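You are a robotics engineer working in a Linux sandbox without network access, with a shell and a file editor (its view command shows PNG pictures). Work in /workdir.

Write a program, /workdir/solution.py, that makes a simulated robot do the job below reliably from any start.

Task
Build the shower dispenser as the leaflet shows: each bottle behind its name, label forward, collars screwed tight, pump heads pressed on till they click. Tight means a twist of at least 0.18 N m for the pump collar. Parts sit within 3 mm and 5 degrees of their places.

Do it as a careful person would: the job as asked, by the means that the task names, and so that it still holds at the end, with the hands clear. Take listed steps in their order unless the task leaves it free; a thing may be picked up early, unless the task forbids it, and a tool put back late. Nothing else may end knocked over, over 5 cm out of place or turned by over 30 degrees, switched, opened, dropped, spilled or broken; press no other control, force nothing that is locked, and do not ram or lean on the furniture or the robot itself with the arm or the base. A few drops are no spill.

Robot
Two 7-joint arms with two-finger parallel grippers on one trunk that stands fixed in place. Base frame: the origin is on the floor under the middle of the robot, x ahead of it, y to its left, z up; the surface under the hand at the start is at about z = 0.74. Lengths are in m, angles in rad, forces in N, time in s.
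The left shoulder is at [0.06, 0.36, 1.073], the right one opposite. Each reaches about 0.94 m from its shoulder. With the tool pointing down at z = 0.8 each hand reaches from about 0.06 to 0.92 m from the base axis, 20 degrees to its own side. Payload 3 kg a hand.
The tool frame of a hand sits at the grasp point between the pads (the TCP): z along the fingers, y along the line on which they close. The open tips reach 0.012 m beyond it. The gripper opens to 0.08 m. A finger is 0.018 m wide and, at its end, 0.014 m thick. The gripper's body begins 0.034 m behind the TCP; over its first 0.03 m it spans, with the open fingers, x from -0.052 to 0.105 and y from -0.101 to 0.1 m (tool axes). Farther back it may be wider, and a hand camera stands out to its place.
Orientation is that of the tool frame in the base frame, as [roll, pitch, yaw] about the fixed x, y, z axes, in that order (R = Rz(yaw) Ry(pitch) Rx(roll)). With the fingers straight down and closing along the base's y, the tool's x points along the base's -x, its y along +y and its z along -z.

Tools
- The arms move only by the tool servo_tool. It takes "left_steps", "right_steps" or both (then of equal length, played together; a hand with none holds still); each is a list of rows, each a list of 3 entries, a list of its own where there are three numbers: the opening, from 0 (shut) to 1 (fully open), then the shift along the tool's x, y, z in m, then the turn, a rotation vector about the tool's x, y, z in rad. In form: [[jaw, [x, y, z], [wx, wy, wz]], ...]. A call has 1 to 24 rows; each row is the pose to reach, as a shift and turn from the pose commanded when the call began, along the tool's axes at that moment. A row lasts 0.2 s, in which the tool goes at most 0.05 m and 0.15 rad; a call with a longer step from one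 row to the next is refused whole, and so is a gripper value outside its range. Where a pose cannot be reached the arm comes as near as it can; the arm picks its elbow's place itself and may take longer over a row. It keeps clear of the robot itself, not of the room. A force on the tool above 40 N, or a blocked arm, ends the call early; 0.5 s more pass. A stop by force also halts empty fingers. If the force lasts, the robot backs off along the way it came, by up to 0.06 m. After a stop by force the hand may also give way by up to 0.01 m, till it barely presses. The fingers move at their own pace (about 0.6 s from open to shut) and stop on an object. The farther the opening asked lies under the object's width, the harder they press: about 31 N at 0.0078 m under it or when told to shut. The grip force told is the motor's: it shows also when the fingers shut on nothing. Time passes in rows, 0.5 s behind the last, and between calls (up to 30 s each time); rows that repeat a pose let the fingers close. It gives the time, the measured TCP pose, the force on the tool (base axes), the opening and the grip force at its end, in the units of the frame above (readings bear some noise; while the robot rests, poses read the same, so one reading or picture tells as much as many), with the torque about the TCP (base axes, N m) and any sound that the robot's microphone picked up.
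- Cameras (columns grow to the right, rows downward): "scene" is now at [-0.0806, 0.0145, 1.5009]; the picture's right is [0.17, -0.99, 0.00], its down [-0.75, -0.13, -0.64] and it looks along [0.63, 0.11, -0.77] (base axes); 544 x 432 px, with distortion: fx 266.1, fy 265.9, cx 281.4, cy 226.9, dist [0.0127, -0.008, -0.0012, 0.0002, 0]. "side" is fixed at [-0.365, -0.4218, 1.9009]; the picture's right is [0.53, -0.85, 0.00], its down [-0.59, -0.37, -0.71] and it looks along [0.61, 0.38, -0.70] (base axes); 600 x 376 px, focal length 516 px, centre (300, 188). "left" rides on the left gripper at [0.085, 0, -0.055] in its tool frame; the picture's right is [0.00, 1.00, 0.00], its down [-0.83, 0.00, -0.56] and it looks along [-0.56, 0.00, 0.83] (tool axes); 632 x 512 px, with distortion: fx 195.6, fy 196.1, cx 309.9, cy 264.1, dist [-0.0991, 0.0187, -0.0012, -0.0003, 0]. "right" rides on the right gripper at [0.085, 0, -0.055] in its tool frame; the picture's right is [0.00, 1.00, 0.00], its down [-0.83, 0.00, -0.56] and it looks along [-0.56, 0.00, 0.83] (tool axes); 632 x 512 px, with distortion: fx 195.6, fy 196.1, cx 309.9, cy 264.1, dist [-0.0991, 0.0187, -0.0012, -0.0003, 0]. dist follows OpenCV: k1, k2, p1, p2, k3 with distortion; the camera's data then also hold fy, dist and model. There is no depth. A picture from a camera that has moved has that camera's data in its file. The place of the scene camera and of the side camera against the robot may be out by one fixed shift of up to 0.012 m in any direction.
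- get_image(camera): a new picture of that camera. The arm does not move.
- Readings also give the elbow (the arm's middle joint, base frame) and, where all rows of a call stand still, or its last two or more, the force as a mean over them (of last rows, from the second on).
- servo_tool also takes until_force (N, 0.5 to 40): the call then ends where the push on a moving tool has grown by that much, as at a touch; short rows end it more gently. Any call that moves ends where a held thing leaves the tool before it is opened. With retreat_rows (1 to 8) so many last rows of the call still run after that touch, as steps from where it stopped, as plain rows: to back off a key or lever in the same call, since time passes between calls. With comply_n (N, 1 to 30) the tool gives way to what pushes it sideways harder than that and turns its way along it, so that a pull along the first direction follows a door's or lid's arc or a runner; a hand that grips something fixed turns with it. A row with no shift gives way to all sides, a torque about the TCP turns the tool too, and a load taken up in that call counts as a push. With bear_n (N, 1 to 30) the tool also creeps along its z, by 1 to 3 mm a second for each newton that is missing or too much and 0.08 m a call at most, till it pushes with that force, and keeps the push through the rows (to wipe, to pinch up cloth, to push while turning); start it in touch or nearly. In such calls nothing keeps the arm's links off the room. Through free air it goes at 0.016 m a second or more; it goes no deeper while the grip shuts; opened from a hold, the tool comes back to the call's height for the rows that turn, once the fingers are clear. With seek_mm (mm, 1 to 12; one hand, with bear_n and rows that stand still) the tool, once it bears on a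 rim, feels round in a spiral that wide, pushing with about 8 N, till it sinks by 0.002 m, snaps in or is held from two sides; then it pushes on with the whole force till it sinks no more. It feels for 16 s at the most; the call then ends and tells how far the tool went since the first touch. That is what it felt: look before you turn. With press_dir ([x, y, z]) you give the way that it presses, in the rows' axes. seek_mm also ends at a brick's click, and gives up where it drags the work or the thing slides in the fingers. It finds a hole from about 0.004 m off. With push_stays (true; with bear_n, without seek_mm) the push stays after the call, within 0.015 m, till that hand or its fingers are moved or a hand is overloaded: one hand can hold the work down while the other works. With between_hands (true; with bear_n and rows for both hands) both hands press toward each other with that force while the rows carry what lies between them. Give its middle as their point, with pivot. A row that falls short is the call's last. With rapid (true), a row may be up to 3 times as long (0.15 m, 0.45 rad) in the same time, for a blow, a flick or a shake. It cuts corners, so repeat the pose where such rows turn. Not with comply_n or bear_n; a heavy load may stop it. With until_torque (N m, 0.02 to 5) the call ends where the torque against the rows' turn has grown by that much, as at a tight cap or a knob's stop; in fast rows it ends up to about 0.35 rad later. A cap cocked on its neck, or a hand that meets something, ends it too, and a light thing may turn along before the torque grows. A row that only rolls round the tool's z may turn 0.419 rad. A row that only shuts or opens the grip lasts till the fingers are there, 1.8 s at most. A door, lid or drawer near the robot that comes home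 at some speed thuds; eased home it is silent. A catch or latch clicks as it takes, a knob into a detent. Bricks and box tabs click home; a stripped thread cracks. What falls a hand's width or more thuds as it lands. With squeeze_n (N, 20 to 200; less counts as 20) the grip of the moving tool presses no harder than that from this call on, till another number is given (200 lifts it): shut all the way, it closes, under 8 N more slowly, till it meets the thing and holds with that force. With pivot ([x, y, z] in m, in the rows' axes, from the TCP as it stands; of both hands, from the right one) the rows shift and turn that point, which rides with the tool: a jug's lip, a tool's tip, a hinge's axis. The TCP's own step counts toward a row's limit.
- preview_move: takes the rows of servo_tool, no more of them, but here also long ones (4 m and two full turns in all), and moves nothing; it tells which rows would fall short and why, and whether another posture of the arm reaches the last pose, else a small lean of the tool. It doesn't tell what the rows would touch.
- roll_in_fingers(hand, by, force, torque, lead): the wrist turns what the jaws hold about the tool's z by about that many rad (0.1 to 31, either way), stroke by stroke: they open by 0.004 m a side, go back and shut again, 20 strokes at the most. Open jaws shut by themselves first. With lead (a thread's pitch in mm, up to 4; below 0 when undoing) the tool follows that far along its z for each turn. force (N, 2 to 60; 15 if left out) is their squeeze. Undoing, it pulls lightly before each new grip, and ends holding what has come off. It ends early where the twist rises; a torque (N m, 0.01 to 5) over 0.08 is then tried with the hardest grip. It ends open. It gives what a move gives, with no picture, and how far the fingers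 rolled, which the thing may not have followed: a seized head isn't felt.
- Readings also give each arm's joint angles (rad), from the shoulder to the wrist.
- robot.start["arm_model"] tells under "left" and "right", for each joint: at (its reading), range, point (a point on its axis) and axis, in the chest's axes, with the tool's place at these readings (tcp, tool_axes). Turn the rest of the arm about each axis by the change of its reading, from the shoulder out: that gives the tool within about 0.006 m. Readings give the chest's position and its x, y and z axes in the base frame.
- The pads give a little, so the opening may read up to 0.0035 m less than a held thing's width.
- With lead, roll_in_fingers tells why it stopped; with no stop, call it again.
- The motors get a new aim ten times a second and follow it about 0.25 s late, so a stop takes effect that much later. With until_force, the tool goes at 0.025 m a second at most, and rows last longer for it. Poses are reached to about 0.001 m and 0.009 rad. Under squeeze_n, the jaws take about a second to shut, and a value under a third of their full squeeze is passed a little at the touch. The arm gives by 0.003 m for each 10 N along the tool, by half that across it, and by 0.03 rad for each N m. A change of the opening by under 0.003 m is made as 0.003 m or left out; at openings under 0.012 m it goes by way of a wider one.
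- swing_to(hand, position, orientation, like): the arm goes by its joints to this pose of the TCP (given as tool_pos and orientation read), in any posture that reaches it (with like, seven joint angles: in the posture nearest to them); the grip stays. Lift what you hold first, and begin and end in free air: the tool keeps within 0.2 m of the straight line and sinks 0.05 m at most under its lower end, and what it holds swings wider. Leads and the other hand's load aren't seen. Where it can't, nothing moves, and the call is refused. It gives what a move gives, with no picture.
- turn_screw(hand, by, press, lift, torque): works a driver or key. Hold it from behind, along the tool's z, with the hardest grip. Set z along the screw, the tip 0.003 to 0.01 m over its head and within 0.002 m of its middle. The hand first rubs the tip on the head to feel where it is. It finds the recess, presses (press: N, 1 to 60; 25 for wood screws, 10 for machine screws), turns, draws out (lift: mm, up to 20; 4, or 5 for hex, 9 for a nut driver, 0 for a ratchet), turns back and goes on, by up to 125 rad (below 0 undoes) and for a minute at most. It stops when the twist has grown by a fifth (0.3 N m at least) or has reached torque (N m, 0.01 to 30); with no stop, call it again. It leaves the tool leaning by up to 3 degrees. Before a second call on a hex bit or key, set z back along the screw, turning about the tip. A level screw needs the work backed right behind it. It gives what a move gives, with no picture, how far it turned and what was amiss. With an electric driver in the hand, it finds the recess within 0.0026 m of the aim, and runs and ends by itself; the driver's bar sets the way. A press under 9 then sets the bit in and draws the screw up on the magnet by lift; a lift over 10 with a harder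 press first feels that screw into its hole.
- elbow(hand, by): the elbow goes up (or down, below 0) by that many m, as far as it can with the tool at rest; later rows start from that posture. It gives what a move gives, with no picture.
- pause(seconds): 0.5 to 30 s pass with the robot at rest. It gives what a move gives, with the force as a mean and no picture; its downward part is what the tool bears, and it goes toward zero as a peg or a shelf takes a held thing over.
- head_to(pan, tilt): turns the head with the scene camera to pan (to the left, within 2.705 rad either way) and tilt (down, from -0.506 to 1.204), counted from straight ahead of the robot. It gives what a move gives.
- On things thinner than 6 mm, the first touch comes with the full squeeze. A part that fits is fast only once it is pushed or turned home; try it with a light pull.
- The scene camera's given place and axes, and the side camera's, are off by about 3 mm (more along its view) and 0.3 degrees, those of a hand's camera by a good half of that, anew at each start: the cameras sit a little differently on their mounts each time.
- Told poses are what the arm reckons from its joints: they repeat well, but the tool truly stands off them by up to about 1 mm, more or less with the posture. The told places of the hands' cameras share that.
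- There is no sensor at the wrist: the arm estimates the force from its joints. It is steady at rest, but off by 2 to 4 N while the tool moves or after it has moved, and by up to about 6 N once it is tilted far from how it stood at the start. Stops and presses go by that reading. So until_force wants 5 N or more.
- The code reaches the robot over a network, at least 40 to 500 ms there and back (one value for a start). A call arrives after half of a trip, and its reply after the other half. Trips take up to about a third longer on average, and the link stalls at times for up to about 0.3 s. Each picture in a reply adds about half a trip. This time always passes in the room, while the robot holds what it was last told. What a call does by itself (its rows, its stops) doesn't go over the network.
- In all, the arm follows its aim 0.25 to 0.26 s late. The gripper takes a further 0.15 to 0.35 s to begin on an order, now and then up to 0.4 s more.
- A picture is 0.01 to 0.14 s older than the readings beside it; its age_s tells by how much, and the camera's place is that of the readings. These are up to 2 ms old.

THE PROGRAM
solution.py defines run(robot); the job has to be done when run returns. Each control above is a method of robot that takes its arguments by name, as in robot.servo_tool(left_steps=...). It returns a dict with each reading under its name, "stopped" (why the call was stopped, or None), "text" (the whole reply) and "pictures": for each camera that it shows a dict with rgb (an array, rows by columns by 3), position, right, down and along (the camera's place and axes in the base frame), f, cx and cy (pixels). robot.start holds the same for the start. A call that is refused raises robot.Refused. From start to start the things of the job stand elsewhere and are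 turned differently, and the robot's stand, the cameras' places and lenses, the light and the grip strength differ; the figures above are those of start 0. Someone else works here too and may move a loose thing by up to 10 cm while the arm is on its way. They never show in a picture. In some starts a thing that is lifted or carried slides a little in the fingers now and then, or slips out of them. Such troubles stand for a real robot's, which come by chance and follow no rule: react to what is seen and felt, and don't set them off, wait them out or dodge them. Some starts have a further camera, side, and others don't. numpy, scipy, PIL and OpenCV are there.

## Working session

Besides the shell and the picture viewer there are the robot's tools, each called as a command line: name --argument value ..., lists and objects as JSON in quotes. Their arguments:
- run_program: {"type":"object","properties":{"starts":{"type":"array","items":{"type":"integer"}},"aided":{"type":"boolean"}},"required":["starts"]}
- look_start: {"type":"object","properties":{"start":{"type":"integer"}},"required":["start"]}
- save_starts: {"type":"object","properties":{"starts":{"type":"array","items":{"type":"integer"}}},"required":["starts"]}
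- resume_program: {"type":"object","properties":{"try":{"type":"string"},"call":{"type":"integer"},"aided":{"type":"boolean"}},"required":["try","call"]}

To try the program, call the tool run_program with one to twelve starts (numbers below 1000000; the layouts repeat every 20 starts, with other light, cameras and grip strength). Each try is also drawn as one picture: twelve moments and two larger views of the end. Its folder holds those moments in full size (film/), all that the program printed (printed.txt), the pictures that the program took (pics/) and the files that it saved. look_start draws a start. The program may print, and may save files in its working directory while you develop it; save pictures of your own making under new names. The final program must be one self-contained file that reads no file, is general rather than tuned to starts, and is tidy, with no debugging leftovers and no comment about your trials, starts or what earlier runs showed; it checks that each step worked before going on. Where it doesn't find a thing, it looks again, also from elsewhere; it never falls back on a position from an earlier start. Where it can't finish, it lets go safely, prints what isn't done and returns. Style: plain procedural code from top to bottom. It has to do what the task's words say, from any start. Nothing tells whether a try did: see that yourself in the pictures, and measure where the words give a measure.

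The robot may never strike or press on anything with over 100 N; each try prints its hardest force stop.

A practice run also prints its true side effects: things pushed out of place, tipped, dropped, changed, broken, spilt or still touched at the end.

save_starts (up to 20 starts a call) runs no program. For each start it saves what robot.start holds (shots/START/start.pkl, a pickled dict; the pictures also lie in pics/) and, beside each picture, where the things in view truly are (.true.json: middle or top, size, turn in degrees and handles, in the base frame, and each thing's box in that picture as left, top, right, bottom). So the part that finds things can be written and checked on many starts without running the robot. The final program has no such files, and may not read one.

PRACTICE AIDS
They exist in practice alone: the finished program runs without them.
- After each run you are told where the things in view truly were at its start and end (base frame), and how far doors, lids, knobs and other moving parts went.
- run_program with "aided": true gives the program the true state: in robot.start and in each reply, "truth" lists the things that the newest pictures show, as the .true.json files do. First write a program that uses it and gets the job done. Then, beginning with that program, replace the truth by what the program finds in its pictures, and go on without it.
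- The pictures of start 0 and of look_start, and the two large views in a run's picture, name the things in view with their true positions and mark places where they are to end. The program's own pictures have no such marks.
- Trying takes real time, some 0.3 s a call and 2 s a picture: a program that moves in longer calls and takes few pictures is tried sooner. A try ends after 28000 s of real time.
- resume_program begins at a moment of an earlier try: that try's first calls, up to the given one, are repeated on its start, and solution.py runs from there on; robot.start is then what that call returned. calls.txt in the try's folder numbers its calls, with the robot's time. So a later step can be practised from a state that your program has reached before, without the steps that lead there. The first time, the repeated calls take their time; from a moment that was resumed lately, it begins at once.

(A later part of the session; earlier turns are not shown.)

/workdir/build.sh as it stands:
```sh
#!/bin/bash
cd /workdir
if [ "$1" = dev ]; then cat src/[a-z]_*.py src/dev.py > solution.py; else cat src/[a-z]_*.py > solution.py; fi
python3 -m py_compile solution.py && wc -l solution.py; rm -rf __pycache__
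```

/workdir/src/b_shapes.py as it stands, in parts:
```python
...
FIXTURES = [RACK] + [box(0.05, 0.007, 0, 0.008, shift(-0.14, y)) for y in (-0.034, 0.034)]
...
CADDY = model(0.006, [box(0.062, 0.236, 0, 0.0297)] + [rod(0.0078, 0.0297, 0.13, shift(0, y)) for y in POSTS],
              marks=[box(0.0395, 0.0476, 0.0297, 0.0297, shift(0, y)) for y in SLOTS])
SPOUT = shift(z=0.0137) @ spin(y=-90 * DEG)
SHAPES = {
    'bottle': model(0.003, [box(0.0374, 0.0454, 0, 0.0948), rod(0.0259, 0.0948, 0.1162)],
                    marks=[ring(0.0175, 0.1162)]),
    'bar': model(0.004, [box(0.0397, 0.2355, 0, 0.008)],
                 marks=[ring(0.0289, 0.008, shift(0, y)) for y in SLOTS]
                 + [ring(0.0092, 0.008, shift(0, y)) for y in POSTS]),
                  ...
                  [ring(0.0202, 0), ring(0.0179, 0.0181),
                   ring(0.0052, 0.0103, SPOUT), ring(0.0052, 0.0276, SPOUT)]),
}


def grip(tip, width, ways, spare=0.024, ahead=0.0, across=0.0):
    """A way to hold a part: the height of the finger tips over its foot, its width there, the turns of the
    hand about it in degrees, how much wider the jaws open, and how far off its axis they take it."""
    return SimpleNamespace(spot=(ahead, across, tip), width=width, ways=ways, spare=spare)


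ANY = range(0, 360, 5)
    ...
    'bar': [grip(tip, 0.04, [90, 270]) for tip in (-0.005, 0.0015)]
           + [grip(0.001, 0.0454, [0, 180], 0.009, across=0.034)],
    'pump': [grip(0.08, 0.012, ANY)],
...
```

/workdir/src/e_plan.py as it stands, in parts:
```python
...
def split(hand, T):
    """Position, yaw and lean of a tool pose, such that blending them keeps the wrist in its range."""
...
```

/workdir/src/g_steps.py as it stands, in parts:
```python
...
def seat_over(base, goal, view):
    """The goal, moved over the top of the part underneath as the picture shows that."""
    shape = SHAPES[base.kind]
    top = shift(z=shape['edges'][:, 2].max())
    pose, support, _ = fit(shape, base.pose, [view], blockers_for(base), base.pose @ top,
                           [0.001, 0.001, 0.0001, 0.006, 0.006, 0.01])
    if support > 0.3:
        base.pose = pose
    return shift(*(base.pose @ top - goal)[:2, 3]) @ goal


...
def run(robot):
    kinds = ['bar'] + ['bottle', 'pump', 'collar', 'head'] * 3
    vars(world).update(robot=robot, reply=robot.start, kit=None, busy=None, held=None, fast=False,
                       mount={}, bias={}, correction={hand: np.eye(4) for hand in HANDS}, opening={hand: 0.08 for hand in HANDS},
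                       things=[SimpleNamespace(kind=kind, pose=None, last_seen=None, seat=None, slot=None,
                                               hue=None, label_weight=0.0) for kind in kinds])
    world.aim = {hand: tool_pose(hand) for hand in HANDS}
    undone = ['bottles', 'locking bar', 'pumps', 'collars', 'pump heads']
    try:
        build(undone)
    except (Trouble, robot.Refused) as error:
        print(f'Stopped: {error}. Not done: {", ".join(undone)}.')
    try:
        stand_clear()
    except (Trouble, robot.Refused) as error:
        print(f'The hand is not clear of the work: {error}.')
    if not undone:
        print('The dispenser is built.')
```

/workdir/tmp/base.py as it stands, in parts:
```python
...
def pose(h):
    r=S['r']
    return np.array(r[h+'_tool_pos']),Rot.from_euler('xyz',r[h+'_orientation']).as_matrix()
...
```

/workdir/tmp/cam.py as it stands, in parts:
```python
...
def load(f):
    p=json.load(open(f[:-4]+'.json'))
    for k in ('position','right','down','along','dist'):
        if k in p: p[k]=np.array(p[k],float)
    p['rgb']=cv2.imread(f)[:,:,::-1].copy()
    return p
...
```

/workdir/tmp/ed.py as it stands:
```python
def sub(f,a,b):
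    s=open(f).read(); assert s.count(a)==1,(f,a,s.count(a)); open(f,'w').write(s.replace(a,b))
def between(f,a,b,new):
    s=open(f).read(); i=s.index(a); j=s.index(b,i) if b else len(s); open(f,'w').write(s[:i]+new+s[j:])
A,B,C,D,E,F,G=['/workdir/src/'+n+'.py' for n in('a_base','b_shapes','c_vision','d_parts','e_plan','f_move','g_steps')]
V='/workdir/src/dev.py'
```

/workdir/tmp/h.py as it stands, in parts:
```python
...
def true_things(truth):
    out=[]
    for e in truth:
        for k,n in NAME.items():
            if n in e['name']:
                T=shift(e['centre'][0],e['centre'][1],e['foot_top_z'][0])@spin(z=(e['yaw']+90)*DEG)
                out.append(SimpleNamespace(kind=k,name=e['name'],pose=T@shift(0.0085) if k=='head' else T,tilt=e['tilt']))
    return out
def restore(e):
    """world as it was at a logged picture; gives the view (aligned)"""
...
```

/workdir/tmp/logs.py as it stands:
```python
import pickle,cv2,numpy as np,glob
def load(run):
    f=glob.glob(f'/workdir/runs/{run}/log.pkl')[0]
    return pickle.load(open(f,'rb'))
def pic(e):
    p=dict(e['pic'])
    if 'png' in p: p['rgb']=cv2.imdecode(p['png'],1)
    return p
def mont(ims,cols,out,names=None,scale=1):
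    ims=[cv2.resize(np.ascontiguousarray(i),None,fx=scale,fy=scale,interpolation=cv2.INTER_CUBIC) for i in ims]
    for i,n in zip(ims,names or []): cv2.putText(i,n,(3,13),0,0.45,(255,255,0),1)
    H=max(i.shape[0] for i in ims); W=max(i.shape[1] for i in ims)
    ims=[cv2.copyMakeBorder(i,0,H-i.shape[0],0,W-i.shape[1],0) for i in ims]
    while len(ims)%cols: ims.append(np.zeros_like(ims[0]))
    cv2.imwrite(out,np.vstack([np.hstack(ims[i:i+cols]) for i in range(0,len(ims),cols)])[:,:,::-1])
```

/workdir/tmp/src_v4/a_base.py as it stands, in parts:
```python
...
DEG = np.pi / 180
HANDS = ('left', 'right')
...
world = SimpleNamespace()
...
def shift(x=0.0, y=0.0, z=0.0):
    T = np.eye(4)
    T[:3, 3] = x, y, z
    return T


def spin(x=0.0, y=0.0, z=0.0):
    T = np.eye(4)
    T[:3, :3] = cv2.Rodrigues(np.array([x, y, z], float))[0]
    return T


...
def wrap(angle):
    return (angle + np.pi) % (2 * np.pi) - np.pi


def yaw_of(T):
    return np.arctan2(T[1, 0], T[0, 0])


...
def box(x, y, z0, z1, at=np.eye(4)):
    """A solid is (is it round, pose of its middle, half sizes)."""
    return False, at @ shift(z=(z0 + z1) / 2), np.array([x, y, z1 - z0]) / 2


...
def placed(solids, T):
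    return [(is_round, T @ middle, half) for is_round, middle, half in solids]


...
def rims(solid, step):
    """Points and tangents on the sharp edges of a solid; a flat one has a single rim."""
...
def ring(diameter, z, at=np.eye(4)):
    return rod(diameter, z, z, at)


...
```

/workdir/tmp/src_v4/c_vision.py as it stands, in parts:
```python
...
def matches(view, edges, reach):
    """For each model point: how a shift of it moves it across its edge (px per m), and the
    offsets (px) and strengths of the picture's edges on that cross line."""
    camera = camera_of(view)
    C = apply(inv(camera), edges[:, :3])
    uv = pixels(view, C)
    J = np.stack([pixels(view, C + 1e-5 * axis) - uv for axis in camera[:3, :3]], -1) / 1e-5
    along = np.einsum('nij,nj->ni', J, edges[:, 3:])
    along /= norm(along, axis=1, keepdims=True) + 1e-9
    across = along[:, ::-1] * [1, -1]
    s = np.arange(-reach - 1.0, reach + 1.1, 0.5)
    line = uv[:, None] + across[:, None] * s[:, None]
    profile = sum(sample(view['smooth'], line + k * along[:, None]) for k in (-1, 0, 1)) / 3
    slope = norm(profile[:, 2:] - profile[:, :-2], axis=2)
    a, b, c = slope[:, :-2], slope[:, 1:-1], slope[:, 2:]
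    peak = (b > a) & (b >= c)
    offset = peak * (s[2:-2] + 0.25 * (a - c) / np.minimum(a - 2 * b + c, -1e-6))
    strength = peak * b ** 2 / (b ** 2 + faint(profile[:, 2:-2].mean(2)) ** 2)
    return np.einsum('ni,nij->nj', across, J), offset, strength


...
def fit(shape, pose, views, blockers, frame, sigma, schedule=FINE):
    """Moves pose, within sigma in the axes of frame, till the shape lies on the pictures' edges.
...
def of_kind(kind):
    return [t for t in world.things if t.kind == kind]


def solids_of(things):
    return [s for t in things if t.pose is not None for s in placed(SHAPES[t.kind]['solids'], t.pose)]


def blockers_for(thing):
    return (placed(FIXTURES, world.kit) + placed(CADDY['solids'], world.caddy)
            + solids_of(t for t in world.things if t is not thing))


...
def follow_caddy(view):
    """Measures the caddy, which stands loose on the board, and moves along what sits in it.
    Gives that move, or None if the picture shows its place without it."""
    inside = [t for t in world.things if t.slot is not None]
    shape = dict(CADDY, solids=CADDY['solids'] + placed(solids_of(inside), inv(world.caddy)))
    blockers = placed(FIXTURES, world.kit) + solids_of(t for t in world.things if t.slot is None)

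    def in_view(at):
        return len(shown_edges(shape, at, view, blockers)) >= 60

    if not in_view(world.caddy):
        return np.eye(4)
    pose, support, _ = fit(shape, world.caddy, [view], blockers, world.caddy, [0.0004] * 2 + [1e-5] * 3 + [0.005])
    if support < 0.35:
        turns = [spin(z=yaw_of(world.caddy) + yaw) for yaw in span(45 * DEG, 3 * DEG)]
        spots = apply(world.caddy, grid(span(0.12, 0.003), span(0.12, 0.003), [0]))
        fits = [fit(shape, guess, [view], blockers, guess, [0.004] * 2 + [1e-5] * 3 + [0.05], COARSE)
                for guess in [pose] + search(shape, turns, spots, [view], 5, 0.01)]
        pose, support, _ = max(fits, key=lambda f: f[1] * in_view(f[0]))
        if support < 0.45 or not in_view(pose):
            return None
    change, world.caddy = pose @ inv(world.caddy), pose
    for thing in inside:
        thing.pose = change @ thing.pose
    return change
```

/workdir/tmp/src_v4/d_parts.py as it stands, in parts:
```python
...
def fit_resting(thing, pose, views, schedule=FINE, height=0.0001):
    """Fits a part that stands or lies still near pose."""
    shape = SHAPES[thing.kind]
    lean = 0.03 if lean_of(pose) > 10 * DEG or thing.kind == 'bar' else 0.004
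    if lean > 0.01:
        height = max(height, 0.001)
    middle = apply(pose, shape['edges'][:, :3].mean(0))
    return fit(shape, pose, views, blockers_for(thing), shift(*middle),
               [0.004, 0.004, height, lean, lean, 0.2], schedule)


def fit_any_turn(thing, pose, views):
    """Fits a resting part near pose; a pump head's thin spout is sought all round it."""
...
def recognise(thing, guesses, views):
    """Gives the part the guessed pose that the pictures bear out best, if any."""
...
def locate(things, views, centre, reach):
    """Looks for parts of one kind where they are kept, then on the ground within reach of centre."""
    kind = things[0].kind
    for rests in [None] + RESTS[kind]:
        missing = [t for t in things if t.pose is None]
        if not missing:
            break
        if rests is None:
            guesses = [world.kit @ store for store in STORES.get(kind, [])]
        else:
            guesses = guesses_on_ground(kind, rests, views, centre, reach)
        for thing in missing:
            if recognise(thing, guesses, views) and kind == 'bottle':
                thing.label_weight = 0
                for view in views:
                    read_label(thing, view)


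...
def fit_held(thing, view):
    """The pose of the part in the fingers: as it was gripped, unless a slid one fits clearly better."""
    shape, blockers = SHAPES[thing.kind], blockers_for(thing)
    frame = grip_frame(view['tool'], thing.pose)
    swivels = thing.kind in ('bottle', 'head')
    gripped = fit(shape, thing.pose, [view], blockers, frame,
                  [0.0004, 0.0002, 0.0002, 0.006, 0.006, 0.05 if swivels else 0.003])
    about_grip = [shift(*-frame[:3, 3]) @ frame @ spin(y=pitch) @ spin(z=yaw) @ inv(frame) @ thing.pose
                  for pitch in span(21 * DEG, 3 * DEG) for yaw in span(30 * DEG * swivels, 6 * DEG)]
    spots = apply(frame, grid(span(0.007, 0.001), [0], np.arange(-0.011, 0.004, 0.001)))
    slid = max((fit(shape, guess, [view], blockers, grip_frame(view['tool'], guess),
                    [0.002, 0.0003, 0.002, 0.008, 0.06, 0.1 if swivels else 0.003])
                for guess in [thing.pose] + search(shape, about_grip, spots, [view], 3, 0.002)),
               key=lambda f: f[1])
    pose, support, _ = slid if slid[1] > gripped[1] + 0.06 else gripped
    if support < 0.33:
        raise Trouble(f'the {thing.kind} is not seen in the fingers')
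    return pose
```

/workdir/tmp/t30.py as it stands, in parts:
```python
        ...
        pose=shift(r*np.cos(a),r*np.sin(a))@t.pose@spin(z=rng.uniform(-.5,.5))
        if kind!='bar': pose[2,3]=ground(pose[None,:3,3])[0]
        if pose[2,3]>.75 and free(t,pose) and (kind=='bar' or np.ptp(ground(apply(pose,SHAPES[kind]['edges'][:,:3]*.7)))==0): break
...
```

```bash
cd /workdir/tmp && cat > t37.py <<'EOF'
from h import *
import collections
# supports and yaw errors for bottles and caddy in logged views
def ye(pose,e):
    t=min((t for t in true_things(e['truth']) if t.kind=='bottle'),key=lambda t:norm((t.pose-pose)[:3,3])); return (wrap(2*(yaw_of(pose)-yaw_of(t.pose)))/2/DEG)
A=[];Bv=[]
for d in sorted(sum([glob.glob(f'/workdir/runs/{p}/log.pkl') for p in sys.argv[1:]],[])):
    run=d.split('/')[-2]; L=load(run); hov=[];held=[];cad=[]
    for e in L:
        if 'pic' not in e or len(e['bias'])<2 or all(t['slot'] is not None for t in e['things'] if t['kind']=='bottle'): continue
        v=restore(e)
        if world.held and world.held.kind=='bottle':
            t=world.held
            try: p=fit_held(t,v); held.append(ye(p,e))
            except Trouble: held.append(99)
            inside=[t for t in world.things if t.slot is not None]; shape=dict(CADDY,solids=CADDY['solids']+placed(solids_of(inside),inv(world.caddy)))
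            cad.append(fit(shape,world.caddy,[v],placed(FIXTURES,world.kit)+solids_of(t for t in world.things if t.slot is None),world.caddy,[0.0004]*2+[1e-5]*3+[0.005])[1])
        elif not world.held and all(t.pose is not None for t in world.things):
            t=min(of_kind('bottle'),key=lambda t:norm((t.pose-v['tool'])[:2,3]))
            if norm((t.pose-v['tool'])[:2,3])<.01 and t.pose[2,3]<.755:
                p,s,_=fit_any_turn(t,t.pose,[v]); hov.append((ye(p,e),s))
    hov=np.array(hov); A+=list(hov[:,0]); Bv+=held
    print(run[9:],'hover yaw %.1f..%.1f sup %.2f | held %.1f..%.1f | caddy %.2f'%(hov[:,0].min(),hov[:,0].max(),hov[:,1].min(),min(held),max(held),min(cad)),flush=True)
for X in(A,Bv): print(np.percentile(X,[1,5,25,50,75,95,99]))
EOF
python3 t37.py '028_*' '027_start10*' '027_start9[5-7]'; python3 - <<'EOF'
from ed import *
sub(C,"""    offset = peak * (s[2:-2] + 0.25 * (a - c) / np.minimum(a - 2 * b + c, -1e-6))
""","""    # Overexposed white spreads a little beyond its true edge.
    glare = 0.35 * np.diff(1.0 * (profile[:, [0, -1]].mean(2) > 251))
    offset = peak * (s[2:-2] + glare + 0.25 * (a - c) / np.minimum(a - 2 * b + c, -1e-6))
""")
sub(B,"""ring(0.0052, 0.0276, SPOUT)]),
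}
""","""ring(0.0052, 0.0276, SPOUT)]),
}
LABEL = rims(box(0.0474, 0.0381, 0.0189, 0.0189, shift(z=0.057) @ spin(y=-90 * DEG)), 0.003)
LABELLED = dict(SHAPES['bottle'], edges=np.vstack([SHAPES['bottle']['edges'], LABEL]))


def shape_of(thing):
    \"\"\"A part's model; a bottle's has the label once it is known on which face that is.\"\"\"
    return LABELLED if thing.label_weight >= 0.5 else SHAPES[thing.kind]
""")
sub(D,"""    shape = SHAPES[thing.kind]
    lean =""","""    shape = shape_of(thing)
    lean =""")
sub(D,"shape, blockers = SHAPES[thing.kind], blockers_for(thing)","shape, blockers = shape_of(thing), blockers_for(thing)")
sub(D,"""            if recognise(thing, guesses, views) and kind == 'bottle':
                thing.label_weight = 0
""","""            thing.label_weight = 0
            if recognise(thing, guesses, views) and kind == 'bottle':
""")
sub(G,"shape = SHAPES[base.kind]","shape = shape_of(base)")
sub(B,"grip(0.001, 0.0454","grip(0.002, 0.0454")
EOF
python3 t37.py '028_*' '027_start10*' '027_start9[5-7]'
```

```text
101 hover yaw -0.1..3.9 sup 0.54 | held -1.1..-0.6 | caddy 0.58
103 hover yaw -0.9..1.7 sup 0.69 | held -1.4..1.2 | caddy 0.58
105 hover yaw -0.2..1.4 sup 0.68 | held -1.0..0.3 | caddy 0.63
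107 hover yaw 0.3..1.9 sup 0.63 | held -0.9..-0.0 | caddy 0.59
95 hover yaw -0.5..4.4 sup 0.57 | held -0.9..2.4 | caddy 0.63
96 hover yaw -0.7..0.9 sup 0.57 | held -1.1..0.0 | caddy 0.60
97 hover yaw -0.1..1.5 sup 0.59 | held 0.2..1.9 | caddy 0.57
111 hover yaw -1.0..0.2 sup 0.58 | held -1.2..0.4 | caddy 0.28
112 hover yaw 0.6..4.1 sup 0.49 | held -1.9..3.4 | caddy 0.50
113 hover yaw -1.2..0.1 sup 0.60 | held -1.3..-0.5 | caddy 0.57
120 hover yaw -0.9..0.5 sup 0.73 | held -1.1..0.2 | caddy 0.65
[-1.07 -0.87 -0.13  0.36  1.02  3.83  4.19]
[-1.45 -1.13 -0.77 -0.28  1.99  2.94  3.13]
101 hover yaw -0.3..0.3 sup 0.51 | held -0.7..0.3 | caddy 0.60
103 hover yaw -0.7..0.9 sup 0.62 | held -1.0..0.8 | caddy 0.63
105 hover yaw 0.1..0.5 sup 0.73 | held -0.6..0.3 | caddy 0.61
107 hover yaw 0.0..0.9 sup 0.59 | held -0.3..0.2 | caddy 0.60
95 hover yaw -0.1..0.5 sup 0.53 | held -0.6..1.2 | caddy 0.61
96 hover yaw -0.8..0.6 sup 0.59 | held -0.7..0.6 | caddy 0.60
97 hover yaw -0.1..0.6 sup 0.58 | held 0.1..1.1 | caddy 0.57
111 hover yaw -0.7..0.2 sup 0.60 | held -0.7..0.6 | caddy 0.35
112 hover yaw -0.1..0.9 sup 0.53 | held -1.0..1.2 | caddy 0.50
113 hover yaw -0.6..0.3 sup 0.58 | held -0.9..-0.1 | caddy 0.60
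120 hover yaw -0.7..0.5 sup 0.63 | held -0.9..0.2 | caddy 0.65
[-0.74 -0.63 -0.11  0.13  0.44  0.65  0.92]
[-0.99 -0.84 -0.51 -0.26  0.18  0.67  1.16]
```

```bash
cd /workdir/tmp && python3 - <<'EOF'
from ed import *
sub(C,"""        pose, support, _ = max(fits, key=lambda f: f[1] * in_view(f[0]))
        if support < 0.45 or not in_view(pose):
            return None
""","""        elsewhere, share, _ = max(fits, key=lambda f: f[1] * in_view(f[0]))
        if share > 0.45 and in_view(elsewhere):
            pose = elsewhere
        elif support < 0.24:
            return None
""")
between(G,"    vars(world).update(","    world.aim = {","""    vars(world).update(robot=robot, reply=robot.start, kit=None, busy=None, held=None, fast=False, mount={}, bias={})
    world.things = [SimpleNamespace(kind=kind, pose=None, last_seen=None, seat=None, slot=None, hue=None,
                                    label_weight=0.0) for kind in kinds]
    world.correction = {hand: np.eye(4) for hand in HANDS}
    world.opening = {hand: 0.08 for hand in HANDS}
""")
sub('t30.py',"if kind!='bar': pose[2,3]=","if kind=='bar' and (inv(world.kit)@pose)[0,3]>-.1: pose[2,3]=.7517\n        if kind!='bar': pose[2,3]=")
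EOF
timeout 400 python3 t30.py bar 60 3; cd .. && ./build.sh dev
```

```text
bar n 60 bad 0 relays 9
1740 solution.py
```

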